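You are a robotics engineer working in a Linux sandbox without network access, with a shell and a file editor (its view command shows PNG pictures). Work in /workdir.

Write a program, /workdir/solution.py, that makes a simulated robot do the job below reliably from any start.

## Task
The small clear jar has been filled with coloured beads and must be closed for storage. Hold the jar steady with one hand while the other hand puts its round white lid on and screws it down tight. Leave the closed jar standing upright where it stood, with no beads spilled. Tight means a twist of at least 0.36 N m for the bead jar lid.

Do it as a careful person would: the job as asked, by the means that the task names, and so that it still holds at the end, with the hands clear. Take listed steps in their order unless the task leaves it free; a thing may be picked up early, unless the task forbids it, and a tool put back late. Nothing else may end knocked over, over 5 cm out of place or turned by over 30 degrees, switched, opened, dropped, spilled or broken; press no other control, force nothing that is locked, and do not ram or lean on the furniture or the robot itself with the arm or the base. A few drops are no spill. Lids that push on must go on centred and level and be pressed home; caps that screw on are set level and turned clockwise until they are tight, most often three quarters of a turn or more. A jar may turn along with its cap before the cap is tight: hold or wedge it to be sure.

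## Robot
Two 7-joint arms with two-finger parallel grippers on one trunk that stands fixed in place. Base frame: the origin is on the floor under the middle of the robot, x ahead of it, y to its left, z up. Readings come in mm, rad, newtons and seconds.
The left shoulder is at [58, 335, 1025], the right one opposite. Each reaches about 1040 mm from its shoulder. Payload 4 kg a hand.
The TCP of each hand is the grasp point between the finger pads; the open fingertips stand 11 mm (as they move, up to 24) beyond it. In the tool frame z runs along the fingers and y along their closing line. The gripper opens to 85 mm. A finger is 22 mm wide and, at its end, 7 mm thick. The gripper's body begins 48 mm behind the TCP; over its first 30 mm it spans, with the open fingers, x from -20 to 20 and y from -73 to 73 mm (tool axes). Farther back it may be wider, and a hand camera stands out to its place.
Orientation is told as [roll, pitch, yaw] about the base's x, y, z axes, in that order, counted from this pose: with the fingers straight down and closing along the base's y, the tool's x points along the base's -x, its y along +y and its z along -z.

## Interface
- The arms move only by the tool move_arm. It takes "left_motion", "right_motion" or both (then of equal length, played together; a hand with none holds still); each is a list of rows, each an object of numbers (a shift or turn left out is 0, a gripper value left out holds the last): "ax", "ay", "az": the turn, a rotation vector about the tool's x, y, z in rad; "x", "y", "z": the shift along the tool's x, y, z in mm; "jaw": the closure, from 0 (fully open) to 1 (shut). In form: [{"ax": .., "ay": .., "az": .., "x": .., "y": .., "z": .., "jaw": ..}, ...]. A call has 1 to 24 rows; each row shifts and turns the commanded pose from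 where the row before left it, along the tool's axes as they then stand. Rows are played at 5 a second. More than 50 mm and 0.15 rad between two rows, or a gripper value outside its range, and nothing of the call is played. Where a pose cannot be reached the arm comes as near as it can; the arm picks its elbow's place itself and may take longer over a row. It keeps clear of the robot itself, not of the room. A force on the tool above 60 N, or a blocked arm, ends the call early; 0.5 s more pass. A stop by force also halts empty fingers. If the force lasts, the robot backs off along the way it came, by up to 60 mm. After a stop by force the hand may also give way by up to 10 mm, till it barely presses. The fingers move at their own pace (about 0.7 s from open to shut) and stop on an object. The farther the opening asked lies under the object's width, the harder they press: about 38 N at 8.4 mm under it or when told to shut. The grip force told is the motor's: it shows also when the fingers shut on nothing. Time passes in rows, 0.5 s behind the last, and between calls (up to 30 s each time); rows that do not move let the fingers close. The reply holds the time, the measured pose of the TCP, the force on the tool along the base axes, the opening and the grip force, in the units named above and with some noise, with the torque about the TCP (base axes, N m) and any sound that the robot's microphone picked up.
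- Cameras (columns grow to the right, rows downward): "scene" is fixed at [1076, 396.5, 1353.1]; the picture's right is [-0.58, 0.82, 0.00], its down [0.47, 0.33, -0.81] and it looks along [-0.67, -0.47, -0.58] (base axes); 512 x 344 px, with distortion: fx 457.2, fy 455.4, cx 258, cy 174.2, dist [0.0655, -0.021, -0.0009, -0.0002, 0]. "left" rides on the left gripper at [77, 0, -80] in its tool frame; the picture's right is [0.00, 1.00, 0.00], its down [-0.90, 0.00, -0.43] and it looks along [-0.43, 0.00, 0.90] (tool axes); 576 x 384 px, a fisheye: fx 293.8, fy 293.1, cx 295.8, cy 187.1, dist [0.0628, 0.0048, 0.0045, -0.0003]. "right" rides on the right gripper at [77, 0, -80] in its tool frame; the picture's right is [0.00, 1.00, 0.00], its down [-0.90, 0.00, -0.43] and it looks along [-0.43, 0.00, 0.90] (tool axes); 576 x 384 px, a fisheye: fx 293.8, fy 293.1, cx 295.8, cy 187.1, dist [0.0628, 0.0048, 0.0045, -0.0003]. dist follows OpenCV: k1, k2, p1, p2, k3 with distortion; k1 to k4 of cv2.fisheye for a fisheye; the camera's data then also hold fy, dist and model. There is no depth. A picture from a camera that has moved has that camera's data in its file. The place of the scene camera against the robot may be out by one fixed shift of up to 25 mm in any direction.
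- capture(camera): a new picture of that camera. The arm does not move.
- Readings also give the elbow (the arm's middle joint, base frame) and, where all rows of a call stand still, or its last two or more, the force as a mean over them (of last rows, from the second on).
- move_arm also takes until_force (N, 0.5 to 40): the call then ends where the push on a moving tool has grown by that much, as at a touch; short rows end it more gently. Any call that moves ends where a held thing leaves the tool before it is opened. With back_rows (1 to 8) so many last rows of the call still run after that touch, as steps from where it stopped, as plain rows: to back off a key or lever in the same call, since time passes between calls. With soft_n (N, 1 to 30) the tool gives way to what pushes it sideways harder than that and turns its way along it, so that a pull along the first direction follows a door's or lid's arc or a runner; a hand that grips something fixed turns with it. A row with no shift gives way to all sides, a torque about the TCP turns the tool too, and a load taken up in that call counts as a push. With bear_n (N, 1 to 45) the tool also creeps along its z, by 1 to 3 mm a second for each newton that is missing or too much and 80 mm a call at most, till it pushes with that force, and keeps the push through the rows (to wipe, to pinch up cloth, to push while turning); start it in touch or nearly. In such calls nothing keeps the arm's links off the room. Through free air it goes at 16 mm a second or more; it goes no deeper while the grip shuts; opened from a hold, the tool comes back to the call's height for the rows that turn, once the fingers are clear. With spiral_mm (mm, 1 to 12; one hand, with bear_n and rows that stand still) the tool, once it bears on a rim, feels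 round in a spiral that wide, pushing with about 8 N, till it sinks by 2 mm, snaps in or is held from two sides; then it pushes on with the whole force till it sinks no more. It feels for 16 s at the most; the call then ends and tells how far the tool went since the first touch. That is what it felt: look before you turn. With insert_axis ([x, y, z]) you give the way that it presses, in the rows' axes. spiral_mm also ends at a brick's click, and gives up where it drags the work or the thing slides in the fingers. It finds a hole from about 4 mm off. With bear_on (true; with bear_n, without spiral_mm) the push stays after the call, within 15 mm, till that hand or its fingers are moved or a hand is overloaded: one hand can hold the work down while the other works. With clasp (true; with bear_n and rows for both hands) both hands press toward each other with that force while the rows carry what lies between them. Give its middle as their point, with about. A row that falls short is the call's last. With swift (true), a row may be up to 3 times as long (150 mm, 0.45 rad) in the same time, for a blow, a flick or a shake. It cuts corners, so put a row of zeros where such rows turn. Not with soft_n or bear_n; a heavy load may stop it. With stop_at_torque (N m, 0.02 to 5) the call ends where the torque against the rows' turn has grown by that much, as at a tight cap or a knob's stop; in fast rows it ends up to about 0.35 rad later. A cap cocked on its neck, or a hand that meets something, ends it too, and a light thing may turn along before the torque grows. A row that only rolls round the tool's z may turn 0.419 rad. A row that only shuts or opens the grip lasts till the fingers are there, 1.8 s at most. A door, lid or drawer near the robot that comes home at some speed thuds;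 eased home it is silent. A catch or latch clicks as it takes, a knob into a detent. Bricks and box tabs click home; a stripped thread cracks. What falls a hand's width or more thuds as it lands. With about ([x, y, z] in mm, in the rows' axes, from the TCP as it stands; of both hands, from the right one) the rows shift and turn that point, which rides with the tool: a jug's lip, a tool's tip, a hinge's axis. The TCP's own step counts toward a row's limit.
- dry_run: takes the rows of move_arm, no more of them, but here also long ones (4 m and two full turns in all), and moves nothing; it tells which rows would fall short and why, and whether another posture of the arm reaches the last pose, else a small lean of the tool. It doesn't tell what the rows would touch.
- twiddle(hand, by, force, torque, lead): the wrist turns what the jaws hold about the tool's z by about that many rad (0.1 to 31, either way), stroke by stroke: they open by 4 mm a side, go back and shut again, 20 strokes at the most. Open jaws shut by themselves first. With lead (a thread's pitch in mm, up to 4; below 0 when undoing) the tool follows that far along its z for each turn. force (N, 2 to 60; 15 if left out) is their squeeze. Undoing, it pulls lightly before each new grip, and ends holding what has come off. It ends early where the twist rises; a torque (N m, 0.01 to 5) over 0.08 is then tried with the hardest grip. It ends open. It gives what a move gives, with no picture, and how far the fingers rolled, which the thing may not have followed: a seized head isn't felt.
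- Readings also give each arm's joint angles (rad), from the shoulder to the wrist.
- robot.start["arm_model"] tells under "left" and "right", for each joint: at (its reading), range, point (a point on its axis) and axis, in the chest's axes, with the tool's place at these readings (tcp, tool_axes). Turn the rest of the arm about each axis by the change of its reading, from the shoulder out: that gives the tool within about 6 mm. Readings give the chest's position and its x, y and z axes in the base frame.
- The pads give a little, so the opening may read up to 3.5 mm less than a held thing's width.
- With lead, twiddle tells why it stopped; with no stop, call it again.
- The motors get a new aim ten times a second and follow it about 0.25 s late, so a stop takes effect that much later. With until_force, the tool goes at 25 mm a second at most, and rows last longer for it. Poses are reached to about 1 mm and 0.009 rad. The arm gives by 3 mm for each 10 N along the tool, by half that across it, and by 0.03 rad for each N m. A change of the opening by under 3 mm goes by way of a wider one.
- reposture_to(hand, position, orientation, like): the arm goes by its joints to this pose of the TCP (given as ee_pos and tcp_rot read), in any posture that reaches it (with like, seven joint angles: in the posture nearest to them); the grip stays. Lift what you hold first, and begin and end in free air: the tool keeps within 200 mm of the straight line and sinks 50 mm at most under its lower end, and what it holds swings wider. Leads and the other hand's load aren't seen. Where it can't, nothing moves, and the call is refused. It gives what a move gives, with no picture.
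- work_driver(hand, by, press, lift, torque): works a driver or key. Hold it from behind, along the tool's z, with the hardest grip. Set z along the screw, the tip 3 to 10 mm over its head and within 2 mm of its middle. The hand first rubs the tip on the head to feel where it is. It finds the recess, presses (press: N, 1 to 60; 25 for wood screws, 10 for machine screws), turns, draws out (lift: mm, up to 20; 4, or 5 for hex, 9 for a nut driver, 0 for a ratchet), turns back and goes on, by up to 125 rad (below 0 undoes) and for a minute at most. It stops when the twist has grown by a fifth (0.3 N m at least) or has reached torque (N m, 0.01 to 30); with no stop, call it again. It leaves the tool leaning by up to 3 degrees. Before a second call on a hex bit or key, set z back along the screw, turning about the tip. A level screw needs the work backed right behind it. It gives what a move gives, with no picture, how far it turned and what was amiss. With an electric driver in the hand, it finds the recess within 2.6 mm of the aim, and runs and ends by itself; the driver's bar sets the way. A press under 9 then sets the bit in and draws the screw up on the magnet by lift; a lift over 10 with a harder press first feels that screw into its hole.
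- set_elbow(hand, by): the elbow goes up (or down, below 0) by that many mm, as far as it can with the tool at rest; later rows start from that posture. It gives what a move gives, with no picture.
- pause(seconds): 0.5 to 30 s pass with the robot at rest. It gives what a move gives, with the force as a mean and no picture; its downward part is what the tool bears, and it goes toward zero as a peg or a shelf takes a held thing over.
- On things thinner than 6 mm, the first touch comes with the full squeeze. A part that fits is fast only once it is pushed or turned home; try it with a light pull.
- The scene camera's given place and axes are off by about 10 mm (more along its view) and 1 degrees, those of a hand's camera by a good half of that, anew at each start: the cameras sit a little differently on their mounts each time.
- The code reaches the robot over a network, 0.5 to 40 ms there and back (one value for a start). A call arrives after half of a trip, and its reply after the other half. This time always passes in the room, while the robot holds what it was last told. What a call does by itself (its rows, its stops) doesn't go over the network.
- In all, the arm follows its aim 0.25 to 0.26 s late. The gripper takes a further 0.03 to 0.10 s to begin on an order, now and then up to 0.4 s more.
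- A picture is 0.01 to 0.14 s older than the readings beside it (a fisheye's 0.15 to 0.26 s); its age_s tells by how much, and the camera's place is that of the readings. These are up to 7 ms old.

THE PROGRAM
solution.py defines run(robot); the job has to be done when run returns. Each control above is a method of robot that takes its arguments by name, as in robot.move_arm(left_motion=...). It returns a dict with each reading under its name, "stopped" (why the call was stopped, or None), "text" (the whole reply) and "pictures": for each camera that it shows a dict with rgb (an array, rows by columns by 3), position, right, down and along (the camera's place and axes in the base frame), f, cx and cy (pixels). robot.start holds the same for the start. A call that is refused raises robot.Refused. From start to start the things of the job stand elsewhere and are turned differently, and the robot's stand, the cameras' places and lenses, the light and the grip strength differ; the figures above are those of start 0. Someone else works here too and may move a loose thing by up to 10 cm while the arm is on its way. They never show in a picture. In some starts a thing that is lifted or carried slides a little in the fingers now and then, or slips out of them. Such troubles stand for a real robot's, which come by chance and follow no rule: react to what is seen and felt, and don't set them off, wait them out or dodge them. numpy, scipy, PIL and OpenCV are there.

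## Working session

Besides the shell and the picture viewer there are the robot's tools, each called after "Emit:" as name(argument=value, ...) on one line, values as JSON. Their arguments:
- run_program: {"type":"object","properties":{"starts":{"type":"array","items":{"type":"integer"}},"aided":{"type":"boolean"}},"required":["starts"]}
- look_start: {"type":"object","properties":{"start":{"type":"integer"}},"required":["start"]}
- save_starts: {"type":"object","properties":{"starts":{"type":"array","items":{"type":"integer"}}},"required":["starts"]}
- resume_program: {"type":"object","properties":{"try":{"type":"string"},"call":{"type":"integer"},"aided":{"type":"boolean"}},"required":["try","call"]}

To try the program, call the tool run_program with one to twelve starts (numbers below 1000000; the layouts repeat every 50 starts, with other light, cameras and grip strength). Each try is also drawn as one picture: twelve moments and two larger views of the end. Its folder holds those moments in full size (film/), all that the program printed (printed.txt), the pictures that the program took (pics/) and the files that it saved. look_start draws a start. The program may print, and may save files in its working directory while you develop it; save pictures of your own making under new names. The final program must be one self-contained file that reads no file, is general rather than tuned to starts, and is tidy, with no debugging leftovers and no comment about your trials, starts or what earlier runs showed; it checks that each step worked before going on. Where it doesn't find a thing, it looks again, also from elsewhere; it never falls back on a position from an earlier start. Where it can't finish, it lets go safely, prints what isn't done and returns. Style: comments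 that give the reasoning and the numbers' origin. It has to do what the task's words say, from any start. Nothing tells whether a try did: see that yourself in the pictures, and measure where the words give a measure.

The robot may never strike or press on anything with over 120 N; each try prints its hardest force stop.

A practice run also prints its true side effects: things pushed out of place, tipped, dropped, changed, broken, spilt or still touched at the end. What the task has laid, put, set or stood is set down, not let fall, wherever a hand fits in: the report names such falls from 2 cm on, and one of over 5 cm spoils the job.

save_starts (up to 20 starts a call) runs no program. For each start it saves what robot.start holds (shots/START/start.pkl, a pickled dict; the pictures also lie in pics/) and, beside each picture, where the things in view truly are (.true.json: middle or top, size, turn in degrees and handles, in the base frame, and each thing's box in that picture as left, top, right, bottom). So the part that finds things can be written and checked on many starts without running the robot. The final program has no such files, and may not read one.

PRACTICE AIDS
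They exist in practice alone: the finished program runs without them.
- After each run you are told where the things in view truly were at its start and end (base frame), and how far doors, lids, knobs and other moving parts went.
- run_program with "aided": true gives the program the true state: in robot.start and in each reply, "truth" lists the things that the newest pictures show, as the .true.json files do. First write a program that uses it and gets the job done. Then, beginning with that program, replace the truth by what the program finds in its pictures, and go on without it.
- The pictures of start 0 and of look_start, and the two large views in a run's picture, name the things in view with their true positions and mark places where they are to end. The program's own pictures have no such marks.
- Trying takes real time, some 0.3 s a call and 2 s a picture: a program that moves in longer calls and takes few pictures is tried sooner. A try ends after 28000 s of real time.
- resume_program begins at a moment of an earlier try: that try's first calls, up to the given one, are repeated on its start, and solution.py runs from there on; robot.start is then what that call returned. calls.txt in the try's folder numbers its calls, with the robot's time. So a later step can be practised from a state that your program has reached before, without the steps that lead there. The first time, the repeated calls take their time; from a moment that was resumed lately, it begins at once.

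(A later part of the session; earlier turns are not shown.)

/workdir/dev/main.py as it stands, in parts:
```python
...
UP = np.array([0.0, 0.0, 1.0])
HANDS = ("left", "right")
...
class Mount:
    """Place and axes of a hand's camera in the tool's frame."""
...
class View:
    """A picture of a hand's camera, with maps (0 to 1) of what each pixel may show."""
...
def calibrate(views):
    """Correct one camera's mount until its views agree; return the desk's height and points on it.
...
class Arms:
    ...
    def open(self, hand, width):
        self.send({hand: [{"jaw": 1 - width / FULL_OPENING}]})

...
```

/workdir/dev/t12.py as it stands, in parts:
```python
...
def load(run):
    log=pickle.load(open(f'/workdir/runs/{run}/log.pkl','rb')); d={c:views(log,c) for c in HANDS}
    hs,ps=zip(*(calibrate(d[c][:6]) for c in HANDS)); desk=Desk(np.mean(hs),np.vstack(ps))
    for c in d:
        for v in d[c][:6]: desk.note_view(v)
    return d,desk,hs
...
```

```bash
cd /workdir && grep -n "##" runs/014_start16/trace.txt runs/014_start19/trace.txt | cut -c1-150; grep -B8 -A32 "## Setback: the lid does not drop" runs/014_start16/trace.txt | cut -c1-190 | grep -v "fit \|>> see "
```

```text
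runs/014_start16/trace.txt:367:## Setback: the lid does not drop over the neck
runs/014_start16/trace.txt:419:## Setback: a move was stopped: stopped in row 6 (right hand): the held thing left the tool; the commanded pose is now 
runs/014_start16/trace.txt:640:## The lid is tight: 0.56 N m after 304 degrees.
runs/014_start16/trace.txt:660:## Done: the closed jar stands in its place.
runs/014_start16/trace.txt:661:## calls 364 t 458.1
runs/014_start19/trace.txt:102:## Setback: a move was stopped: stopped in row 10 (right hand): the held thing left the tool; the commanded pose is now
runs/014_start19/trace.txt:458:## Setback: the right hand does not reach its pose
runs/014_start19/trace.txt:810:## Setback: the lid does not drop over the neck
runs/014_start19/trace.txt:1202:## Setback: the lid does not drop over the neck
runs/014_start19/trace.txt:1388:## The lid is tight: 0.59 N m after 269 degrees.
runs/014_start19/trace.txt:1441:## Done: the closed jar stands in its place.
runs/014_start19/trace.txt:1442:## calls 781 t 941.1
   >> see_lid_near [array([791.61, 130.26, 865.82]), array([0.01, 0.01, 1.  ])] -> (array([791.62, 130.37, 865.62]), array([0.01, 0.01, 1.  ])) 0.1s
190 t 212.2 r 3 p [786.6, 122.5, 887.2] F [0.7, -0.6, -0.4] T [-0.02, 0.0, 0.02] w 49.0 32.9 j [ 0.6  0.9  1.5 -1.8]  
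191 t 213.5 r 4 p [787.2, 130.5, 888.1] F [0.1, 0.4, -0.1] T [-0.04, -0.04, 0.0] w 49.0 32.5 j [ 0.6  0.9  1.5 -1.8]  
192 t 216.0 r 18 p [787.3, 132.1, 882.4] F [1.2, -0.3, 0.3] T [0.0, -0.01, -0.02] w 49.0 32.5 j [ 0.6  0.9  1.5 -1.8] stopped in row 10 (right hand): TOUCH 
## Setback: the lid does not drop over the neck
193 t 216.9 r 2 p [786.9, 131.3, 891.5] F [0.8, -0.1, 0.4] T [0.0, 0.03, -0.05] w 49.0 32.7 j [ 0.6  0.9  1.5 -1.8]  
194 t 219.2 r 9 p [766.0, -46.0, 891.0] F [-0.9, 0.5, 0.5] T [-0.02, 0.02, 0.0] w 49.0 33.2 j [ 0.6  0.9  1.4 -1.5]  
195 t 223.6 r 19 p [766.1, -44.9, 826.4] F [-0.4, -0.4, 0.4] T [-0.01, 0.0, 0.02] w 49.0 32.6 j [ 0.6  0.9  1.3 -1.4] stopped in row 19 (right hand): TOUCH 
196 t 224.9 r 10 p [766.1, -44.9, 826.4] F [-0.4, 0.6, 0.5] T [0.0, 0.01, -0.01] w 49.0 33.0 j [ 0.6  0.9  1.3 -1.4] stopped in row 4 (right hand): TOUCH 
197 t 226.0 r 2 p [766.1, -44.9, 826.3] F [0.0, 0.3, 0.4] T [-0.01, 0.02, 0.01] w 65.6 0.0 j [ 0.6  0.9  1.3 -1.4]  
198 t 227.7 r 6 p [766.9, -43.1, 915.3] F [0.1, 0.5, -0.2] T [0.01, 0.0, -0.01] w 65.6 0.1 j [ 0.7  0.9  1.5 -1.6]  
199 t 230.4 r 11 p [640.7, -359.0, 1057.3] F [0.2, -0.6, 0.5] T [-0.03, -0.01, 0.03] w 65.6 0.1 j [ 0.9  1.5  1.8 -1.9]  
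200 t 231.7 r 2 p [640.8, -358.8, 1057.3] F [-0.2, 0.0, -0.1] T [-0.01, 0.0, 0.0] w 85.3 0.1 j [ 0.9  1.5  1.8 -1.9]  
201 t 232.9 l 10 p [790.9, 143.7, 828.1] F [-0.2, 0.0, 0.8] T [-0.01, -0.01, 0.0] w 45.7 32.7 j [-0.1  0.   1.8 -1.1] stopped in row 3 (left hand): TOUCH 
202 t 234.1 l 2 p [790.8, 143.7, 828.1] F [-0.4, -0.5, 0.7] T [-0.01, -0.01, -0.02] w 65.9 0.1 j [-0.1  0.   1.8 -1.1]  
203 t 235.8 l 6 p [789.1, 141.7, 914.9] F [-0.7, 0.4, -0.3] T [0.0, 0.02, 0.0] w 65.9 0.2 j [-0.1  0.1  1.8 -1.1]  
204 t 239.2 l 13 p [639.6, 361.9, 1060.9] F [-0.6, 0.4, 0.4] T [0.04, 0.0, 0.0] w 65.9 0.1 j [ 0.6  0.9  2.2 -2.2]  
205 t 240.3 l 2 p [639.7, 361.8, 1060.8] F [0.6, -0.6, 0.7] T [-0.02, 0.04, -0.02] w 84.8 0.0 j [ 0.6  0.9  2.2 -2.2]  
   >> let_go [] -> None 0.0s
206 t 242.2 l 6 p [641.4, 202.1, 1020.6] F [0.9, 0.3, -0.1] T [0.0, 0.01, 0.01] w 84.8 0.0 j [ 0.5  0.4  1.4 -1.4]  
206 t 242.2 r 6 p [640.9, -198.5, 1022.5] F [0.3, 0.1, -0.2] T [0.01, -0.01, -0.03] w 85.3 0.0 j [ 1.1  1.3  1.4 -1.6]  
207 shot left jar[792.0, 135.0, 828.0] y-104.0 t0 lid[770.0, -40.0, 805.0] y-90.0 t0
208 shot right jar[792.0, 135.0, 828.0] y-104.0 t0 lid[770.0, -40.0, 805.0] y-90.0 t0
209 t 244.6 l 6 p [640.7, 359.4, 1060.2] F [0.0, -0.5, -0.1] T [-0.05, 0.0, -0.02] w 84.8 0.2 j [ 0.7  0.9  2.2 -2.2]  
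209 t 244.6 r 6 p [641.8, -359.2, 1060.8] F [0.2, 0.0, 0.0] T [0.01, 0.03, 0.01] w 85.3 0.0 j [ 0.9  1.5  1.8 -2. ]  
   >> find ['jar', 'lid'] -> [array([794.97, 133.18, 800.43]), array([771.05, -39.46, 800.43])] 0.6s
210 t 248.2 r 15 p [792.7, 126.4, 906.7] F [0.3, 0.8, 0.8] T [-0.02, -0.01, 0.02] w 85.3 0.0 j [ 0.6  0.9  1.6 -1.9]  
211 shot right jar[792.0, 135.0, 828.0] y-104.0 t0 lid[770.0, -40.0, 805.0] y-90.0 t0
212 t 251.8 r 15 p [639.3, -359.1, 1059.4] F [0.5, 0.2, -0.4] T [0.0, 0.04, -0.02] w 85.3 0.0 j [ 0.9  1.5  1.8 -2. ]  
213 t 253.0 l 2 p [640.7, 359.4, 1060.3] F [-0.8, -0.2, -0.8] T [0.0, 0.0, -0.02] w 69.8 0.1 j [ 0.7  0.9  2.2 -2.2]  
```

```bash
cd /workdir && sed -n '/hold_jar/,$p' runs/014_start19/trace.txt | cut -c1-290 | grep -v "fit \|>> see " | head -120
```

```text
   >> hold_jar [array([784.77, 162.25, 799.3 ]), np.float64(-80.0), np.float64(68.0)] -> [780.38 159.46 799.31] 0.2s
52 t 85.4 r 2 p [640.3, -358.7, 1059.8] F [0.2, 0.6, 0.2] T [0.0, 0.02, -0.01] w 61.9 0.1 j [ 0.7  0.9  2.2 -2.2]  
53 t 88.3 r 11 p [867.2, -89.8, 905.8] F [-0.2, -0.7, -0.5] T [-0.02, -0.02, 0.01] w 61.9 0.1 j [ 0.3  0.5  1.9 -1.8]  
54 t 89.2 r 2 p [864.7, -94.7, 902.7] F [-0.6, -0.4, -0.1] T [0.0, 0.03, 0.0] w 62.4 0.1 j [ 0.3  0.5  1.9 -1.8]  
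55 shot right jar[782.0, 160.0, 828.0] y-1.0 t0 lid[870.0, -90.0, 805.0] y-90.0 t0
56 t 90.2 r 2 p [863.5, -96.7, 886.9] F [-0.4, 0.3, -0.2] T [0.03, -0.04, 0.01] w 62.4 0.0 j [ 0.3  0.4  1.9 -1.7]  
57 t 93.8 r 15 p [861.1, -96.8, 820.7] F [-0.4, -0.5, 1.6] T [0.03, 0.03, 0.01] w 61.9 0.1 j [ 0.2  0.4  1.8 -1.6]  
58 t 95.4 r 2 p [861.3, -95.4, 822.7] F [-1.2, -0.1, 3.2] T [-0.03, -0.04, 0.0] w 49.2 21.0 j [ 0.2  0.4  1.8 -1.6]  
59 shot right jar[782.0, 160.0, 828.0] y-1.0 t0 lid[868.0, -87.0, 806.0] y-88.0 t0
60 t 97.2 r 6 p [860.1, -96.3, 886.1] F [1.0, 0.7, -0.9] T [0.03, 0.02, 0.02] w 49.2 20.8 j [ 0.3  0.5  1.9 -1.7]  
61 t 98.1 r 2 p [863.9, -96.8, 890.5] F [0.1, 0.9, -0.9] T [-0.01, 0.02, -0.02] w 49.2 20.9 j [ 0.3  0.5  1.9 -1.8]  
62 t 100.5 r 12 p [801.5, 80.7, 892.8] F [-0.9, 1.7, 0.2] T [-0.14, -0.07, -0.08] w 0.0 16.9 j [ 0.5  0.4  1.9 -1.8] stopped in row 10 (right hand): the held thing left the tool 
## Setback: a move was stopped: stopped in row 10 (right hand): the held thing left the tool; the commanded pose is now the measured one
63 t 102.0 r 2 p [802.7, 77.8, 892.5] F [0.0, -0.5, -0.1] T [-0.03, -0.01, -0.03] w 66.6 0.1 j [ 0.5  0.4  1.9 -1.8]  
64 t 103.2 r 3 p [802.9, 77.3, 914.3] F [-0.2, -0.5, 0.4] T [-0.02, -0.04, 0.02] w 66.6 0.1 j [ 0.5  0.4  2.  -1.8]  
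65 t 106.5 r 14 p [634.4, -361.4, 1061.5] F [-0.2, 0.0, -0.5] T [0.02, -0.01, -0.01] w 66.6 0.0 j [ 0.7  1.   2.2 -2.2]  
66 t 107.4 r 2 p [641.0, -360.5, 1060.2] F [0.2, 0.3, -0.8] T [0.0, -0.01, 0.0] w 66.6 0.2 j [ 0.7  0.9  2.2 -2.2]  
67 t 108.6 r 2 p [641.0, -360.5, 1060.1] F [0.7, -0.2, 0.6] T [-0.02, 0.01, 0.02] w 85.0 0.1 j [ 0.7  0.9  2.2 -2.2]  
68 t 109.8 l 10 p [780.7, 169.5, 825.6] F [-0.2, -0.8, 0.2] T [0.02, 0.0, 0.0] w 46.3 20.7 j [-0.4 -1.9  0.8  1.5] stopped in row 4 (left hand): TOUCH 
69 t 111.0 l 2 p [780.6, 169.5, 825.6] F [0.1, 0.0, 0.4] T [-0.02, 0.02, 0.02] w 66.2 0.1 j [-0.4 -1.9  0.8  1.5]  
70 t 112.7 l 6 p [780.4, 170.5, 913.2] F [-0.6, -0.2, 0.6] T [-0.01, 0.0, 0.0] w 66.2 0.1 j [-0.5 -1.9  0.7  1.3]  
71 t 115.9 l 13 p [641.5, 360.9, 1058.9] F [0.1, -0.2, 0.2] T [0.0, 0.0, -0.01] w 66.2 0.0 j [-0.7 -0.7  0.6 -0.4]  
72 t 117.2 l 2 p [641.4, 360.7, 1058.9] F [-0.1, 0.6, -0.4] T [-0.03, -0.04, 0.01] w 85.1 0.1 j [-0.7 -0.7  0.6 -0.4]  
   >> let_go [] -> None 0.0s
73 t 119.1 l 6 p [639.5, 202.6, 1016.5] F [-0.3, 0.3, -0.5] T [-0.02, 0.01, -0.01] w 85.1 0.0 j [ 0.1 -0.1  0.8 -0.7]  
73 t 119.1 r 6 p [642.8, -200.4, 1018.3] F [0.3, 0.5, -0.6] T [0.0, 0.01, 0.01] w 85.0 0.0 j [ 0.6  0.5  1.4 -1.4]  
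74 t 120.0 l 2 p [639.2, 197.9, 1021.4] F [-0.3, 0.5, 0.0] T [0.01, 0.04, 0.04] w 85.1 0.0 j [ 0.1 -0.1  0.7 -0.7]  
74 t 120.0 r 2 p [642.9, -200.6, 1018.8] F [-0.6, -0.1, 1.0] T [0.02, -0.02, 0.03] w 85.0 0.1 j [ 0.6  0.5  1.4 -1.4]  
75 shot left jar[782.0, 160.0, 828.0] y-1.0 t0 lid[832.0, 4.0, 805.0] y-76.0 t0
76 shot right jar[782.0, 160.0, 828.0] y-1.0 t0 lid[832.0, 4.0, 805.0] y-76.0 t0
77 t 122.4 l 6 p [640.2, 357.0, 1063.4] F [-0.7, -0.2, -0.1] T [0.0, 0.0, 0.03] w 85.1 0.0 j [-0.6 -0.7  0.5 -0.4]  
77 t 122.4 r 6 p [640.0, -359.7, 1060.0] F [-0.1, -0.5, -0.4] T [0.04, -0.01, 0.0] w 85.0 0.0 j [ 0.7  1.   2.2 -2.2]  
78 t 123.3 l 2 p [640.0, 359.6, 1060.2] F [-0.8, -1.1, 0.9] T [0.0, -0.05, 0.01] w 85.1 0.1 j [-0.6 -0.7  0.5 -0.4]  
78 t 123.3 r 2 p [640.0, -359.5, 1059.8] F [0.6, -0.2, -0.8] T [-0.05, -0.03, -0.01] w 85.0 0.1 j [ 0.7  1.   2.2 -2.2]  
   >> find ['jar', 'lid'] -> [array([788.32, 161.39, 799.3 ]), array([832.06,   5.32, 799.3 ])] 0.4s
79 t 126.9 r 15 p [782.8, 155.4, 906.0] F [-0.3, 0.1, -0.2] T [-0.01, 0.02, -0.02] w 85.0 0.1 j [ 0.5  0.5  2.  -2. ]  
80 shot right jar[782.0, 160.0, 828.0] y-1.0 t0 lid[832.0, 4.0, 805.0] y-76.0 t0
81 t 130.8 r 15 p [643.0, -361.5, 1061.4] F [0.6, 0.7, 0.6] T [-0.02, 0.02, 0.0] w 85.0 0.1 j [ 0.7  1.   2.2 -2.2]  
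82 t 132.0 l 2 p [640.7, 360.1, 1060.5] F [-0.4, 0.0, 0.8] T [-0.01, 0.04, -0.01] w 70.2 0.0 j [-0.6 -0.7  0.5 -0.4]  
83 t 135.1 l 13 p [780.3, 167.3, 906.1] F [-0.4, -1.3, 0.8] T [0.04, 0.0, 0.0] w 70.2 0.1 j [-0.5 -1.8  0.6  1.4]  
84 shot left jar[782.0, 160.0, 828.0] y-1.0 t0 lid[832.0, 4.0, 805.0] y-76.0 t0
85 t 136.2 l 2 p [781.8, 168.0, 892.4] F [0.4, 0.3, 0.6] T [0.02, 0.02, -0.01] w 70.2 0.1 j [-0.5 -1.8  0.6  1.4]  
86 t 139.7 l 15 p [780.9, 169.1, 825.5] F [-0.2, -1.1, -1.0] T [0.02, 0.01, 0.0] w 70.2 0.1 j [-0.5 -1.8  0.7  1.5]  
87 t 141.6 l 2 p [780.9, 169.2, 825.6] F [0.4, -0.1, 0.5] T [0.01, 0.02, -0.02] w 46.3 20.9 j [-0.5 -1.8  0.7  1.5]  
   >> hold_jar [array([788.32, 161.39, 799.3 ]), np.float64(-80.0), np.float64(68.0)] -> [781.28 160.04 799.3 ] 0.2s
88 t 142.7 r 2 p [643.1, -361.3, 1061.2] F [-0.8, -0.4, 0.6] T [0.0, -0.01, 0.02] w 62.5 0.0 j [ 0.7  1.   2.2 -2.2]  
89 t 146.4 r 12 p [827.5, -0.5, 908.6] F [0.6, -0.5, -0.1] T [-0.01, -0.01, -0.02] w 62.5 0.1 j [ 0.4  0.5  1.9 -1.9]  
90 t 147.5 r 2 p [827.3, -0.5, 903.1] F [-0.2, -0.4, -1.0] T [0.01, 0.0, -0.03] w 62.5 0.0 j [ 0.4  0.5  1.9 -1.8]  
91 shot right jar[783.0, 160.0, 828.0] y-1.0 t0 lid[832.0, 4.0, 805.0] y-76.0 t0
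92 t 149.2 r 2 p [824.5, -0.3, 886.8] F [-0.2, 0.1, -0.4] T [-0.01, -0.02, -0.02] w 62.5 0.0 j [ 0.4  0.5  1.9 -1.8]  
93 t 152.8 r 15 p [825.8, 1.1, 820.7] F [-0.2, 0.4, 2.0] T [-0.02, -0.02, 0.01] w 62.5 0.1 j [ 0.4  0.4  1.8 -1.6]  
94 t 154.3 r 2 p [826.5, 1.0, 823.0] F [-0.8, -0.4, 4.0] T [0.0, -0.07, -0.02] w 49.0 21.0 j [ 0.4  0.4  1.8 -1.7]  
95 shot right jar[782.0, 160.0, 828.0] y-1.0 t0 lid[831.0, 6.0, 806.0] y-76.0 t0
96 t 156.1 r 6 p [826.6, -0.8, 886.1] F [-0.3, -1.2, 0.3] T [0.04, -0.01, 0.04] w 49.0 20.5 j [ 0.4  0.5  1.9 -1.8]  
97 t 157.0 r 2 p [825.6, -1.4, 890.2] F [-0.1, -0.7, 0.0] T [0.0, -0.02, -0.01] w 49.0 20.9 j [ 0.4  0.5  1.9 -1.8]  
98 t 159.3 r 8 p [778.8, 154.9, 890.0] F [0.4, 0.5, -0.3] T [-0.02, 0.02, -0.01] w 49.0 20.3 j [ 0.5  0.5  1.9 -1.9]  
99 shot left jar[783.0, 160.0, 828.0] y-1.0 t0 lid[781.0, 161.0, 873.0] y-58.0 t0
100 shot right jar[783.0, 160.0, 828.0] y-1.0 t0 lid[781.0, 161.0, 873.0] y-58.0 t0
   >> see_lid_near [array([781.28, 160.04, 876.3 ]), array([0., 0., 1.])] -> (array([780.72, 159.52, 876.33]), array([ 0.05, -0.17,  0.98])) 0.1s
101 t 160.6 r 3 p [779.0, 159.3, 884.2] F [0.3, 0.1, 0.9] T [0.0, 0.0, 0.0] w 49.0 20.3 j [ 0.6  0.6  2.1 -2.1]  
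102 t 163.2 r 18 p [777.9, 158.2, 878.0] F [0.1, 0.4, 1.1] T [0.03, 0.01, 0.01] w 49.0 20.3 j [ 0.6  0.6  2.1 -2. ] stopped in row 10 (right hand): TOUCH 
103 shot left jar[782.0, 160.0, 828.0] y-1.0 t0 lid[781.0, 161.0, 860.0] y-58.0 t10
104 shot right jar[782.0, 160.0, 828.0] y-1.0 t0 lid[781.0, 161.0, 860.0] y-58.0 t10
   >> see_lid_near [array([780.42, 160.44, 863.84]), array([ 0., -0.,  1.])] -> (array([780.32, 161.21, 863.64]), array([-0.04,  0.18,  0.98])) 0.1s
105 t 164.4 r 3 p [777.9, 158.0, 881.6] F [-0.3, 0.1, -0.6] T [0.01, 0.01, -0.01] w 49.0 20.3 j [ 0.6  0.6  2.1 -2.1]  
106 t 165.6 r 3 p [779.5, 154.0, 884.0] F [-0.9, -0.3, -0.1] T [0.02, 0.02, 0.0] w 49.0 20.4 j [ 0.5  0.5  1.9 -1.9]  
107 t 168.1 r 18 p [779.5, 155.3, 878.9] F [-0.7, -0.5, 1.2] T [0.02, 0.0, 0.0] w 49.0 20.2 j [ 0.5  0.5  1.9 -1.9] stopped in row 10 (right hand): TOUCH 
108 shot left jar[783.0, 160.0, 828.0] y-1.0 t0 lid[782.0, 161.0, 862.0] y-58.0 t1
109 shot right jar[783.0, 160.0, 828.0] y-1.0 t0 lid[782.0, 161.0, 862.0] y-58.0 t1
   >> see_lid_near [array([781.42, 160.85, 865.24]), array([-0.,  0.,  1.])] -> (array([781.78, 161.05, 864.81]), array([0.04, 0.  , 1.  ])) 0.1s
110 t 169.3 r 3 p [779.5, 155.1, 883.6] F [0.7, -0.2, 0.5] T [0.01, -0.02, 0.02] w 49.0 20.3 j [ 0.5  0.5  1.9 -1.9]  
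111 t 170.3 r 2 p [778.0, 154.6, 884.1] F [-0.6, 0.1, 0.2] T [0.0, 0.0, 0.01] w 49.0 21.0 j [ 0.5  0.5  1.9 -1.9]  
112 t 172.8 r 18 p [778.6, 154.1, 878.5] F [-0.4, -0.8, 1.2] T [0.0, -0.04, 0.03] w 49.0 20.5 j [ 0.5  0.5  1.9 -1.8] stopped in row 10 (right hand): TOUCH 
113 shot left jar[783.0, 160.0, 828.0] y-1.0 t0 lid[781.0, 160.0, 861.0] y-58.0 t1
114 shot right jar[783.0, 160.0, 828.0] y-1.0 t0 lid[781.0, 160.0, 861.0] y-58.0 t1
   >> see_lid_near [array([780.88, 159.85, 864.41]), array([0.04, 0.  , 1.  ])] -> (array([780.89, 159.51, 864.57]), array([ 0.06, -0.05,  1.  ])) 0.1s
115 t 174.1 r 3 p [779.1, 153.9, 883.0] F [-0.4, -0.4, 0.0] T [0.02, 0.0, -0.03] w 49.0 20.3 j [ 0.5  0.5  1.9 -1.9]  
116 t 175.0 r 2 p [779.5, 155.3, 884.4] F [0.3, 0.6, 0.6] T [-0.02, 0.02, 0.02] w 49.0 20.4 j [ 0.6  0.5  1.9 -1.8]  
117 t 178.1 r 18 p [779.2, 155.4, 875.3] F [-0.7, 0.2, 0.9] T [-0.02, 0.0, 0.0] w 49.0 20.3 j [ 0.6  0.5  1.9 -1.8] stopped in row 13 (right hand): TOUCH 
118 shot left jar[783.0, 160.0, 828.0] y-1.0 t0 lid[783.0, 161.0, 858.0] y-58.0 t5
119 shot right jar[783.0, 160.0, 828.0] y-1.0 t0 lid[783.0, 161.0, 858.0] y-58.0 t5
   >> see_lid_near [array([782.31, 160.1 , 861.27]), array([ 0., -0.,  1.])] -> (array([782.3 , 160.34, 861.49]), array([-0.01,  0.06,  1.  ])) 0.1s
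120 t 179.3 r 3 p [778.3, 156.0, 881.5] F [0.5, 0.4, 0.0] T [0.01, 0.01, 0.01] w 49.0 20.9 j [ 0.6  0.5  1.9 -1.8]  
121 t 180.5 r 3 p [778.2, 152.8, 885.0] F [-0.3, -0.2, 1.1] T [-0.02, 0.02, -0.02] w 49.0 20.1 j [ 0.6  0.4  1.9 -1.7]  
122 t 183.2 r 18 p [778.9, 152.6, 878.6] F [0.1, 0.5, 1.1] T [0.02, -0.03, -0.01] w 49.0 20.7 j [ 0.6  0.4  1.9 -1.7] stopped in row 11 (right hand): TOUCH 
123 shot left jar[783.0, 161.0, 828.0] y-1.0 t0 lid[782.0, 159.0, 862.0] y-58.0 t3
124 shot right jar[783.0, 161.0, 828.0] y-1.0 t0 lid[782.0, 159.0, 862.0] y-58.0 t3
   >> see_lid_near [array([781.84, 158.45, 865.12]), array([-0.,  0.,  1.])] -> (array([781.87, 158.01, 864.43]), array([-0.01, -0.12,  0.99])) 0.1s
125 t 184.5 r 3 p [778.2, 152.4, 883.6] F [0.2, 0.6, 0.6] T [-0.03, -0.02, 0.02] w 49.0 19.9 j [ 0.6  0.4  1.9 -1.7]  
126 t 185.6 r 3 p [775.2, 155.5, 884.4] F [0.5, 0.2, 0.0] T [-0.05, -0.01, -0.01] w 49.0 20.2 j [ 0.6  0.6  2.  -1.9]  
127 t 187.9 r 18 p [776.1, 155.6, 881.0] F [-0.1, -0.3, 0.1] T [0.03, -0.01, 0.02] w 49.0 20.5 j [ 0.6  0.6  2.  -1.9] stopped in row 9 (right hand): TOUCH 
128 shot left jar[783.0, 160.0, 828.0] y-1.0 t0 lid[780.0, 160.0, 863.0] y-58.0 t6
129 shot right jar[783.0, 160.0, 828.0] y-1.0 t0 lid[780.0, 160.0, 863.0] y-58.0 t6
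   >> see_lid_near [array([779.  , 159.34, 866.28]), array([-0., -0.,  1.])] -> (array([778.88, 159.81, 867.3 ]), array([0.02, 0.1 , 0.99])) 0.1s
130 t 189.2 r 3 p [775.9, 155.1, 886.5] F [-0.5, 0.0, 0.3] T [0.0, 0.01, -0.02] w 49.0 20.1 j [ 0.6  0.6  2.  -1.9]  
131 t 190.3 r 3 p [780.1, 154.0, 883.6] F [-0.2, 0.2, -0.1] T [0.01, 0.03, 0.0] w 49.0 20.2 j [ 0.6  0.5  1.9 -1.7]  
132 t 192.6 r 18 p [780.6, 153.9, 880.0] F [0.4, -1.1, 1.3] T [0.0, 0.02, -0.01] w 49.0 20.7 j [ 0.6  0.5  1.9 -1.7] stopped in row 9 (right hand): TOUCH 
133 shot left jar[783.0, 161.0, 828.0] y-1.0 t0 lid[784.0, 160.0, 863.0] y-58.0 t4
134 shot right jar[783.0, 161.0, 828.0] y-1.0 t0 lid[784.0, 160.0, 863.0] y-58.0 t4
   >> see_lid_near [array([783.66, 159.42, 866.83]), array([0., 0., 1.])] -> (array([783.59, 159.51, 866.15]), array([-0.06,  0.01,  1.  ])) 0.1s
135 t 193.9 r 3 p [779.6, 153.9, 884.5] F [0.1, -0.5, -0.3] T [0.02, 0.02, -0.02] w 49.0 20.7 j [ 0.6  0.5  1.9 -1.7]  
136 t 194.8 r 2 p [777.1, 151.1, 883.2] F [0.7, 1.0, 0.8] T [-0.01, 0.02, -0.01] w 49.0 20.6 j [ 0.5  0.5  1.9 -1.8]  
137 t 197.4 r 18 p [776.8, 152.0, 878.1] F [0.8, -0.4, 1.5] T [0.03, -0.02, 0.02] w 49.0 20.2 j [ 0.6  0.5  1.9 -1.8] stopped in row 10 (right hand): TOUCH 
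138 shot left jar[783.0, 160.0, 828.0] y-1.0 t0 lid[780.0, 158.0, 861.0] y-58.0 t1
139 shot right jar[783.0, 160.0, 828.0] y-1.0 t0 lid[780.0, 158.0, 861.0] y-58.0 t1
   >> see_lid_near [array([779.04, 157.76, 864.17]), array([-0.,  0.,  1.])] -> (array([778.81, 157.74, 864.5 ]), array([-0.01, -0.01,  1.  ])) 0.1s
140 t 198.7 r 3 p [776.9, 152.6, 882.9] F [-0.1, 0.4, -0.8] T [0.03, 0.02, -0.03] w 49.0 20.3 j [ 0.6  0.5  1.9 -1.8]  
141 t 199.8 r 3 p [780.7, 157.1, 883.4] F [0.2, -0.3, 0.7] T [0.01, 0.01, -0.02] w 49.0 20.5 j [ 0.5  0.5  1.9 -1.9]  
142 t 202.3 r 18 p [779.6, 156.8, 878.9] F [-0.6, 0.6, 0.9] T [-0.01, 0.02, -0.02] w 49.0 20.9 j [ 0.5  0.5  1.9 -1.8] stopped in row 10 (right hand): TOUCH 
143 shot left jar[783.0, 161.0, 828.0] y-1.0 t0 lid[782.0, 163.0, 862.0] y-58.0 t1
144 shot right jar[783.0, 161.0, 828.0] y-1.0 t0 lid[782.0, 163.0, 862.0] y-58.0 t1
   >> see_lid_near [array([781.51, 162.5 , 865.27]), array([-0.01, -0.01,  1.  ])] -> (array([781.96, 162.66, 865.06]), array([0.04, 0.01, 1.  ])) 0.1s
145 t 203.6 r 3 p [779.7, 156.5, 884.7] F [0.0, -0.7, 0.5] T [0.02, 0.01, 0.02] w 49.0 20.6 j [ 0.5  0.5  1.9 -1.9]  
146 t 204.5 r 2 p [780.3, 156.5, 884.9] F [-0.7, 0.0, 0.4] T [0.0, -0.03, 0.0] w 49.0 20.4 j [ 0.6  0.5  1.9 -1.8]  
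147 t 207.1 r 18 p [779.9, 155.1, 879.7] F [0.3, -0.3, 0.8] T [-0.02, 0.03, 0.01] w 49.0 20.6 j [ 0.6  0.5  1.8 -1.8] stopped in row 10 (right hand): TOUCH 
148 shot left jar[783.0, 160.0, 828.0] y-1.0 t0 lid[783.0, 162.0, 863.0] y-58.0 t3
149 shot right jar[783.0, 160.0, 828.0] y-1.0 t0 lid[783.0, 162.0, 863.0] y-58.0 t3
   >> see_lid_near [array([782.8 , 161.11, 866.02]), array([0., 0., 1.])] -> (array([782.57, 161.  , 865.83]), array([-0.04, -0.01,  1.  ])) 0.1s
150 t 208.3 r 3 p [779.7, 156.1, 884.3] F [0.4, 0.3, 0.3] T [0.01, -0.03, -0.03] w 49.0 20.0 j [ 0.6  0.5  1.9 -1.8]  
151 t 209.5 r 3 p [774.8, 156.4, 884.2] F [0.0, 1.4, -0.3] T [-0.02, 0.0, 0.02] w 49.0 20.7 j [ 0.6  0.5  1.9 -1.8]  
```

```bash
cd /workdir && cat dev/t12.py; python3 - <<'E'
import pickle,numpy as np,cv2
ims=[]
for r,ns in (('014_start16',(44,45)),('014_start19',(99,100)),('014_start13',(60,61))):
    L=pickle.load(open('runs/%s/log.pkl'%r,'rb'))
    row=[np.asarray(e['pic']['rgb']) for e in L if e['n'] in ns]
    ims.append(np.hstack(row))
im=np.vstack(ims); cv2.imwrite('/tmp/a.png',im[...,::-1]); print(im.shape)
E
```

```text
from main import *
import pickle,time,lib1,json
np.set_printoptions(precision=2,suppress=True,linewidth=200)
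print(abs(orient(30,50)-lib1.orient(30,50)).max(), abs(orient(30,50,20)-lib1.orient(30,50)@Rotation.from_rotvec([0,0,np.radians(20)]).as_matrix()).max(),len(HAND_POINTS))
R0=np.diag([-1.,1,-1])
def views(log,cam):
    out=[];m=None
    for e in log:
        if e['cam']!=cam: continue
        s=e['last']; pose=np.array(s[cam+'_ee_pos']),Rotation.from_euler('xyz',s[cam+'_tcp_rot']).as_matrix()@R0
        if m is None: m=Mount(e['pic'],pose)
        v=View(e['pic'],pose,m); v.tag=e['tag']; v.n=e.get('n'); v.truth={t['name']:np.array(t['centre']) for t in e['read'].get('truth',[])}; v.read=s; out.append(v)
    return out
def load(run):
    log=pickle.load(open(f'/workdir/runs/{run}/log.pkl','rb')); d={c:views(log,c) for c in HANDS}
    hs,ps=zip(*(calibrate(d[c][:6]) for c in HANDS)); desk=Desk(np.mean(hs),np.vstack(ps))
    for c in d:
        for v in d[c][:6]: desk.note_view(v)
    return d,desk,hs
if __name__=='__main__':
  ims=[];out={}
  for s in [0,1,2,3,10,20,21,27]:
    d,desk,hs=load(f'010_start{s}'); z=desk.height
    T={}
    for c in d:
        for v in d[c]: T.update({k:x for k,x in v.truth.items() if k not in T})
    jar=np.r_[T['bead jar'][:2],z]; lid=np.r_[T['bead jar lid'][:2],z]; desk.note_thing(jar); desk.note_thing(lid)
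    t=time.time(); plan=desk.screwing_plan(jar,lid); print(s,np.array(hs),jar,lid,plan,'jar err',[(fit_beads(v,jar)-jar)[:2] for v in d['left'][6:8]],(fit_lid([d['right'][1]],lid+UP*11)[0]-lid)[:2])
    im=cv2.cvtColor((desk.room*3).clip(0,255).astype(np.uint8),8); c=lambda p:tuple(int(x) for x in desk.cells(np.asarray(p))[::-1])
    cv2.polylines(im,[np.array([c(p[0]) for p in desk.outline])],True,(0,255,0)); cv2.circle(im,c(jar),12,(255,0,0)); cv2.circle(im,c(lid),12,(0,0,255))
    if not plan:
        w=desk.work_spot(jar,lid); print('   spot',w,desk.screwing_plan(w,lid),desk.carrying_plan(jar,w),'%.1fs'%(time.time()-t)); cv2.circle(im,c(w),12,(255,0,255))
    ims.append(im[::-1,::-1]); out[s]=desk
  pickle.dump(out,open('/tmp/desks.pkl','wb'))
  cv2.imwrite('/tmp/a.png',np.vstack([np.hstack(ims[i:i+2]) for i in range(0,8,2)]))
(1152, 1152, 3)
```

View /tmp/a.png

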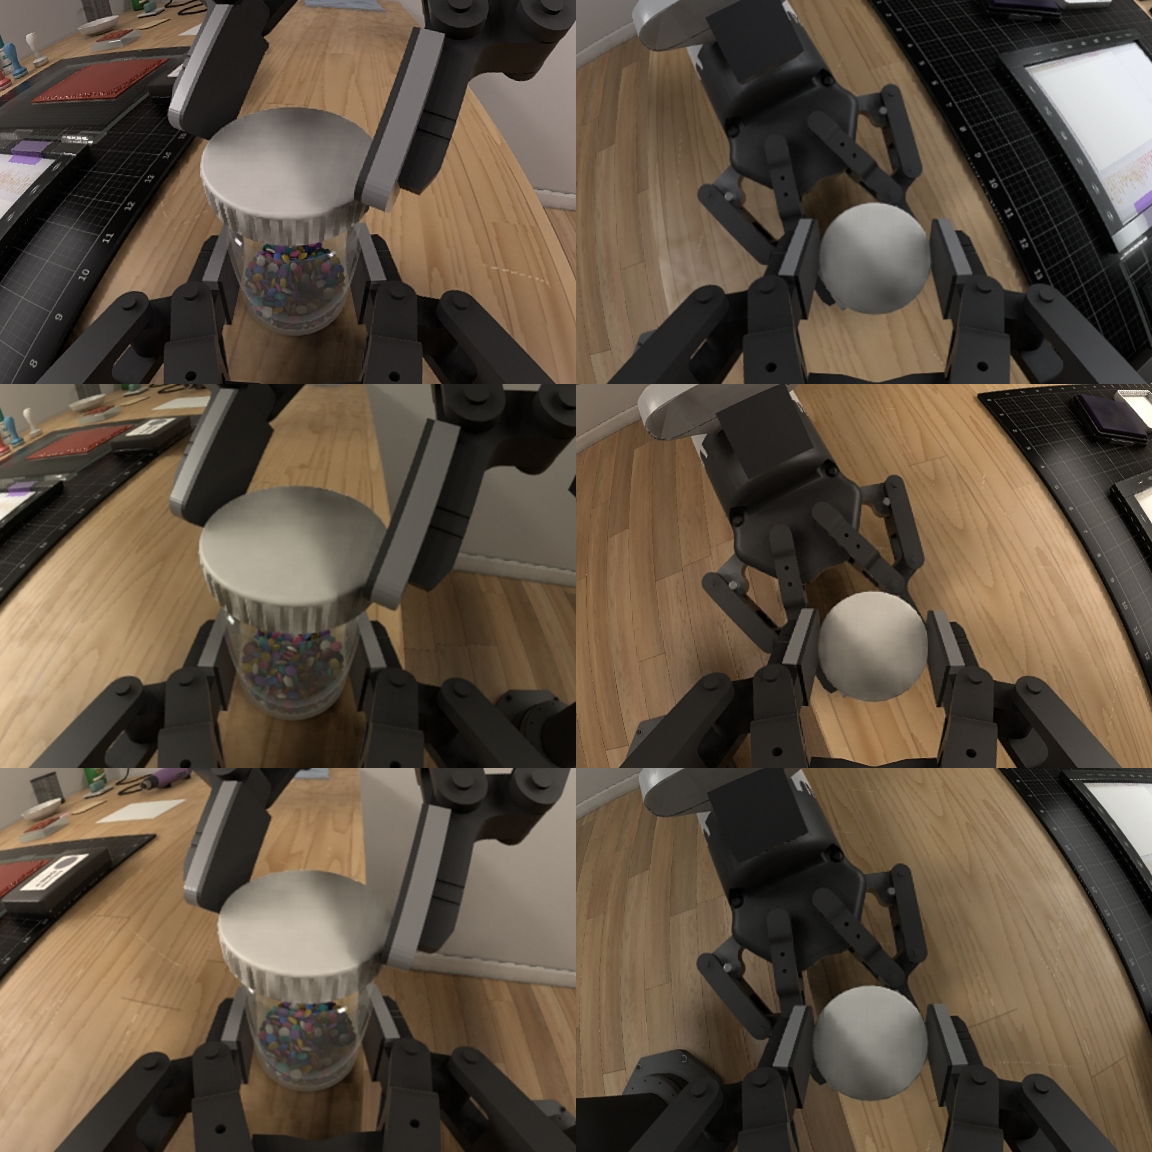

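```bash
cd /workdir/dev && cat > t20.py <<'E'
import pickle,sys,glob,numpy as np
from scipy.spatial.transform import Rotation
np.set_printoptions(precision=1,suppress=True,linewidth=200)
R0=np.diag([-1.,1,-1])
for run in sorted(glob.glob('/workdir/runs/%s_start*'%sys.argv[1])):
    try: L=pickle.load(open(run+'/log.pkl','rb'))
    except Exception: continue
    out=[];prev=None
    for e in L:
        s=e['last']
        if e['cam']=='right' and 47.5<s['right_width']<52:
            T=[t for t in e['read']['truth'] if t['name']=='bead jar lid']
            if not T: continue
            R=Rotation.from_euler('xyz',s['right_tcp_rot']).as_matrix()@R0
            o=(np.array(T[0]['centre'])-s['right_ee_pos'])@R
            if prev is None or np.linalg.norm(o-prev)>1.6: out.append((e['n'],o.round(1).tolist(),T[0].get('tilt'))); prev=o
    print(run[-12:],out)
E
python3 t20.py 014
```

```text
/014_start10 [(62, [-9.0, -0.2, 18.9], 0)]
/014_start11 []
/014_start12 [(40, [-7.8, 0.6, 18.7], 0)]
/014_start13 [(57, [-7.9, -0.3, 16.9], 0)]
/014_start14 [(57, [-9.9, 0.4, 18.4], 0)]
/014_start15 [(61, [-7.9, -0.2, 17.4], 0)]
/014_start16 [(41, [-10.3, -0.3, 19.0], 0), (255, [-9.0, -0.1, 17.6], 0), (278, [-10.8, 0.1, 17.9], 10)]
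/014_start17 [(62, [-7.3, 0.2, 17.2], 0)]
/014_start18 [(57, [-6.9, 0.3, 18.2], 0)]
/014_start19 [(59, [-4.4, -0.2, 19.4], 0), (95, [-7.4, 0.3, 16.7], 0), (174, [-8.1, -0.4, 14.3], 7), (281, [-5.8, -0.3, 18.1], 0), (299, [-7.2, 0.5, 17.7], 0), (488, [-9.2, 0.1, 16.6], 0), (492, [-11.0, -0.1, 17.1], 4), (577, [-11.9, -0.1, 15.6], 1), (673, [-7.4, -0.4, 19.6], 0)]
s/014_start7 [(60, [-9.0, 0.1, 16.5], 0)]
s/014_start9 [(57, [-8.8, -0.2, 20.5], 0)]
```

```bash
cd /workdir && sed -n '/^48[0-9] /,/^497 /p' runs/014_start19/trace.txt | cut -c1-200 | grep -v "fit "; grep "shot right" runs/014_start19/trace.txt | awk '$1>480 && $1<660' | cut -c1-120 | sed 's/shot right//' | paste - - | head -30; sed -n '/^2[3-4][0-9] /,/^255 /p' runs/014_start19/trace.txt | cut -c1-300 | grep -B3 -A12 "##"
```

```text
480 t 586.6 l 2 p [775.2, 169.1, 826.8] F [-0.5, 0.2, -0.5] T [0.0, -0.02, -0.01] w 46.1 21.1 j [-0.5 -1.8  0.7  1.5]  
   >> hold_jar [array([783.35, 161.61, 799.3 ]), np.float64(-80.0), np.float64(68.0)] -> [775.76 159.27 799.3 ] 0.3s
481 t 587.8 r 2 p [638.3, -361.4, 1060.8] F [0.1, -0.3, 0.3] T [0.04, 0.01, 0.04] w 62.6 0.0 j [ 0.7  1.   2.1 -2.1]  
482 t 590.7 r 12 p [815.2, -9.1, 905.3] F [-1.1, -0.7, -0.1] T [-0.01, 0.0, 0.0] w 62.6 0.1 j [ 0.5  0.5  1.8 -1.8]  
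483 t 591.6 r 2 p [817.4, -4.8, 903.5] F [0.5, -0.7, 0.5] T [-0.02, -0.03, 0.02] w 62.6 0.2 j [ 0.5  0.6  1.8 -1.8]  
484 shot right jar[777.0, 160.0, 828.0] y-2.0 t0 lid[823.0, -1.0, 805.0] y-79.0 t0
   >> see ['lid'] -> (np.float32(1.4285715), array([822.34,  -1.13, 799.3 ])) 0.1s
485 t 592.7 r 2 p [818.3, -6.5, 888.7] F [-0.7, 0.1, -0.5] T [0.0, 0.01, -0.03] w 62.6 0.1 j [ 0.5  0.5  1.8 -1.8]  
486 t 596.2 r 15 p [819.6, -5.0, 824.0] F [0.4, 0.2, -0.1] T [0.02, 0.04, 0.01] w 62.6 0.1 j [ 0.4  0.5  1.7 -1.6]  
487 t 597.5 r 2 p [819.6, -4.9, 824.2] F [0.0, -0.3, 0.9] T [0.05, 0.01, 0.0] w 49.0 21.1 j [ 0.4  0.5  1.7 -1.6]  
488 shot right jar[777.0, 160.0, 828.0] y-2.0 t0 lid[823.0, -1.0, 806.0] y-79.0 t0
489 t 599.3 r 6 p [819.9, -4.1, 888.7] F [-0.2, -0.4, 0.3] T [-0.01, -0.01, 0.0] w 49.0 21.1 j [ 0.5  0.5  1.8 -1.8]  
490 t 601.5 r 8 p [772.5, 153.1, 887.9] F [0.4, -0.5, -0.5] T [0.02, 0.01, -0.03] w 49.0 20.0 j [ 0.6  0.5  1.9 -1.9]  
491 shot left jar[777.0, 160.0, 828.0] y-2.0 t0 lid[774.0, 157.0, 868.0] y-62.0 t4
492 shot right jar[777.0, 160.0, 828.0] y-2.0 t0 lid[774.0, 157.0, 868.0] y-62.0 t4
   >> see_lid_near [array([775.76, 159.27, 876.3 ]), array([0., 0., 1.])] -> (array([773.22, 156.22, 870.85]), array([0.01, 0.06, 1.  ])) 0.1s
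493 t 602.8 r 3 p [775.9, 156.3, 885.1] F [0.0, 0.3, -0.2] T [0.0, 0.01, 0.02] w 49.0 21.0 j [ 0.6  0.5  1.8 -1.8]  
494 t 605.4 r 18 p [776.7, 157.6, 881.2] F [-0.4, 0.0, 1.7] T [0.02, -0.05, 0.0] w 49.0 20.6 j [ 0.6  0.5  1.8 -1.8] stopped in row 10 (right hand): TOUCH 
495 shot left jar[777.0, 160.0, 828.0] y-2.0 t0 lid[778.0, 162.0, 861.0] y-62.0 t1
496 shot right jar[777.0, 160.0, 828.0] y-2.0 t0 lid[778.0, 162.0, 861.0] y-62.0 t1
   >> see_lid_near [array([777.59, 161.64, 864.36]), array([0., 0., 1.])] -> (array([777.68, 161.18, 863.75]), array([-0.  , -0.11,  0.99])) 0.1s
497 t 606.6 r 3 p [776.9, 157.4, 887.3] F [0.0, 0.5, -0.4] T [-0.02, 0.01, -0.01] w 49.0 20.8 j [ 0.6  0.5  1.8 -1.8]  
484  jar[777.0, 160.0, 828.0] y-2.0 t0 lid[823.0, -1.0, 805.0] y-79.0 t0	488  jar[777.0, 160.0, 828.0] y-2.0 t0 lid[823.0, -1.0, 806.0] y-79.0 t0
492  jar[777.0, 160.0, 828.0] y-2.0 t0 lid[774.0, 157.0, 868.0] y-62.0 t4	496  jar[777.0, 160.0, 828.0] y-2.0 t0 lid[778.0, 162.0, 861.0] y-62.0 t1
501  jar[777.0, 160.0, 828.0] y-2.0 t0 lid[778.0, 163.0, 861.0] y-61.0 t6	506  jar[777.0, 160.0, 828.0] y-2.0 t0 lid[778.0, 162.0, 862.0] y-62.0 t0
512  jar[777.0, 160.0, 828.0] y-2.0 t0 lid[777.0, 158.0, 862.0] y-62.0 t0	517  jar[777.0, 160.0, 828.0] y-2.0 t0 lid[776.0, 159.0, 862.0] y-62.0 t0
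522  jar[777.0, 160.0, 828.0] y-2.0 t0 lid[775.0, 159.0, 861.0] y-62.0 t4	527  jar[777.0, 160.0, 828.0] y-2.0 t0 lid[776.0, 161.0, 862.0] y-62.0 t1
532  jar[777.0, 160.0, 828.0] y-2.0 t1 lid[777.0, 159.0, 857.0] y-62.0 t1	537  jar[777.0, 160.0, 828.0] y-2.0 t0 lid[774.0, 157.0, 863.0] y-62.0 t4
542  jar[777.0, 160.0, 828.0] y-2.0 t1 lid[777.0, 162.0, 862.0] y-62.0 t1	547  jar[777.0, 160.0, 828.0] y-2.0 t1 lid[779.0, 159.0, 862.0] y-62.0 t1
552  jar[777.0, 160.0, 828.0] y-2.0 t0 lid[776.0, 157.0, 862.0] y-62.0 t1	557  jar[777.0, 160.0, 828.0] y-2.0 t0 lid[774.0, 158.0, 865.0] y-61.0 t8
562  jar[777.0, 160.0, 828.0] y-2.0 t0 lid[774.0, 161.0, 862.0] y-62.0 t2	567  jar[777.0, 160.0, 828.0] y-2.0 t0 lid[775.0, 162.0, 860.0] y-62.0 t7
572  jar[777.0, 160.0, 828.0] y-2.0 t0 lid[778.0, 157.0, 863.0] y-62.0 t5	577  jar[777.0, 160.0, 828.0] y-2.0 t0 lid[779.0, 159.0, 862.0] y-62.0 t1
582  jar[777.0, 160.0, 828.0] y-2.0 t0 lid[773.0, 161.0, 861.0] y-62.0 t4	587  jar[777.0, 160.0, 828.0] y-2.0 t0 lid[777.0, 159.0, 861.0] y-62.0 t1
592  jar[777.0, 160.0, 828.0] y-2.0 t0 lid[778.0, 162.0, 862.0] y-62.0 t1	597  jar[777.0, 160.0, 828.0] y-2.0 t0 lid[776.0, 165.0, 862.0] y-62.0 t1
602  jar[777.0, 160.0, 828.0] y-2.0 t0 lid[776.0, 165.0, 862.0] y-62.0 t1	607  jar[777.0, 160.0, 828.0] y-2.0 t0 lid[777.0, 161.0, 860.0] y-62.0 t1
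612  jar[777.0, 160.0, 828.0] y-2.0 t0 lid[776.0, 159.0, 863.0] y-63.0 t3	617  jar[777.0, 160.0, 828.0] y-2.0 t0 lid[775.0, 162.0, 862.0] y-63.0 t0
622  jar[777.0, 160.0, 828.0] y-2.0 t0 lid[782.0, 163.0, 861.0] y-63.0 t0	627  jar[777.0, 160.0, 828.0] y-2.0 t0 lid[781.0, 159.0, 862.0] y-63.0 t0
632  jar[777.0, 160.0, 828.0] y-2.0 t0 lid[781.0, 159.0, 861.0] y-63.0 t5	637  jar[777.0, 160.0, 828.0] y-2.0 t0 lid[780.0, 158.0, 862.0] y-63.0 t3
656  jar[777.0, 160.0, 828.0] y-2.0 t0 lid[822.0, -4.0, 805.0] y-81.0 t0	659  jar[777.0, 160.0, 828.0] y-2.0 t0 lid[822.0, -4.0, 805.0] y-81.0 t0
246 t 302.0 r 3 p [785.4, 154.5, 883.4] F [0.8, -0.1, -0.5] T [0.02, -0.02, 0.01] w 49.0 20.4 j [ 0.5  0.8  1.9 -2.4]  ['right hand out of reach, approached as far as the arm can: row 2 (row 2: joint 4 at its end (1 is at the shoulder); short by 3.0 mm and 0.122 rad)']
247 t 302.9 r 3 p [784.5, 153.6, 883.2] F [0.0, 0.3, -0.4] T [0.07, 0.01, 0.02] w 49.0 20.0 j [ 0.5  0.8  1.8 -2.4]  ['right hand out of reach, approached as far as the arm can: row 1 (row 1: joint 4 at its end (1 is at the shoulder); short by 3.0 mm and 0.087 rad)']
248 t 303.9 r 3 p [783.9, 154.6, 884.3] F [-0.6, 0.9, 0.1] T [-0.02, 0.01, -0.02] w 49.0 20.4 j [ 0.5  0.8  1.9 -2.4]  ['right hand out of reach, approached as far as the arm can: row 1 (row 1: joint 4 at its end (1 is at the shoulder); short by 3.0 mm and 0.087 rad)']
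## Setback: the right hand does not reach its pose
249 t 304.8 r 2 p [783.5, 153.2, 888.5] F [-0.5, 0.2, 0.8] T [0.0, 0.0, -0.02] w 49.0 20.4 j [ 0.5  0.8  1.9 -2.4]  
250 t 307.2 r 8 p [824.6, -1.1, 888.1] F [0.1, 0.3, 0.7] T [-0.08, -0.03, 0.0] w 49.0 20.7 j [ 0.5  0.7  1.6 -1.8]  
251 t 311.6 r 19 p [826.2, -3.1, 822.9] F [0.5, 0.2, 2.2] T [-0.03, -0.05, -0.02] w 49.0 20.1 j [ 0.5  0.7  1.6 -1.6]  
252 t 312.7 r 10 p [825.7, -3.1, 822.9] F [-0.1, 0.0, 2.4] T [-0.04, -0.05, -0.01] w 49.0 20.7 j [ 0.5  0.7  1.6 -1.6] stopped in row 3 (right hand): TOUCH 
253 t 313.9 r 2 p [826.1, -3.2, 822.8] F [-0.8, -0.7, -0.4] T [0.0, 0.02, 0.02] w 66.9 0.1 j [ 0.5  0.7  1.6 -1.7]  
254 t 315.6 r 6 p [826.6, -2.2, 914.5] F [0.0, 0.0, -0.3] T [0.02, 0.0, -0.01] w 66.9 0.1 j [ 0.5  0.7  1.7 -1.8]  
255 t 318.7 r 12 p [638.5, -362.3, 1058.4] F [0.4, 0.5, -0.2] T [-0.01, 0.0, -0.03] w 66.9 0.0 j [ 0.8  1.3  2.  -2. ]  
```

```bash
cd /workdir/dev && cat > mkset.py <<'E'
# builds a set of (side, above) view pairs with the lid in hand
import sys,glob,pickle,numpy as np
from multiprocessing import Pool
import main
from main import *
R0=np.diag([-1.,1,-1])
def load(run):
    log=pickle.load(open(f'{run}/log.pkl','rb')); d={}
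    for cam in HANDS:
        out=[];m=None
        for e in log:
            if e['cam']!=cam: continue
            s=e['last']; pose=np.array(s[cam+'_ee_pos']),Rotation.from_euler('xyz',s[cam+'_tcp_rot']).as_matrix()@R0
            if m is None: m=Mount(e['pic'],pose)
            out.append((e,pose,m))
        vs=[View(e['pic'],p,m) for e,p,m in out[:6]]
        h,pts=calibrate(vs); d[cam]=(out,h,pts)
    return d
def one(run):
    d=load(run); L={e['n']:(e,p,m) for e,p,m in d['left'][0]}; res=[]; Rg=None
    for e,p,m in d['right'][0]:
        s=e['last']; T={t['name']:t for t in e['read'].get('truth',[])}
        if 'bead jar lid' not in T: continue
        t=T['bead jar lid']
        if 47.5<s['right_width']<52:
            if t['centre'][2]<810: Rg=p[1]; res.append(dict(run=run[-12:],n=e['n'],kind='desk',above=(e['pic'],p,m),truth=t,hs=(d['left'][1],d['right'][1])))
            elif e['n']-1 in L:
                el,pl,ml=L[e['n']-1]
                res.append(dict(run=run[-12:],n=e['n'],kind='air',above=(e['pic'],p,m),side=(el['pic'],pl,ml),truth=t,jar=T.get('bead jar'),hs=(d['left'][1],d['right'][1]),normal=None if Rg is None else p[1]@Rg.T@UP))
    return res
if __name__=='__main__':
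    runs=[r for a in sys.argv[2:] for r in sorted(glob.glob('/workdir/runs/%s_start*'%a))]
    with Pool(4) as P: out=sum(P.map(one,runs),[])
    pickle.dump(out,open(sys.argv[1],'wb')); print(len(out))
E
nproc; time python3 mkset.py /tmp/set1.pkl 012 014
```

```text
2
189
real	1m3.970s
user	1m56.760s
sys	0m7.534s
```

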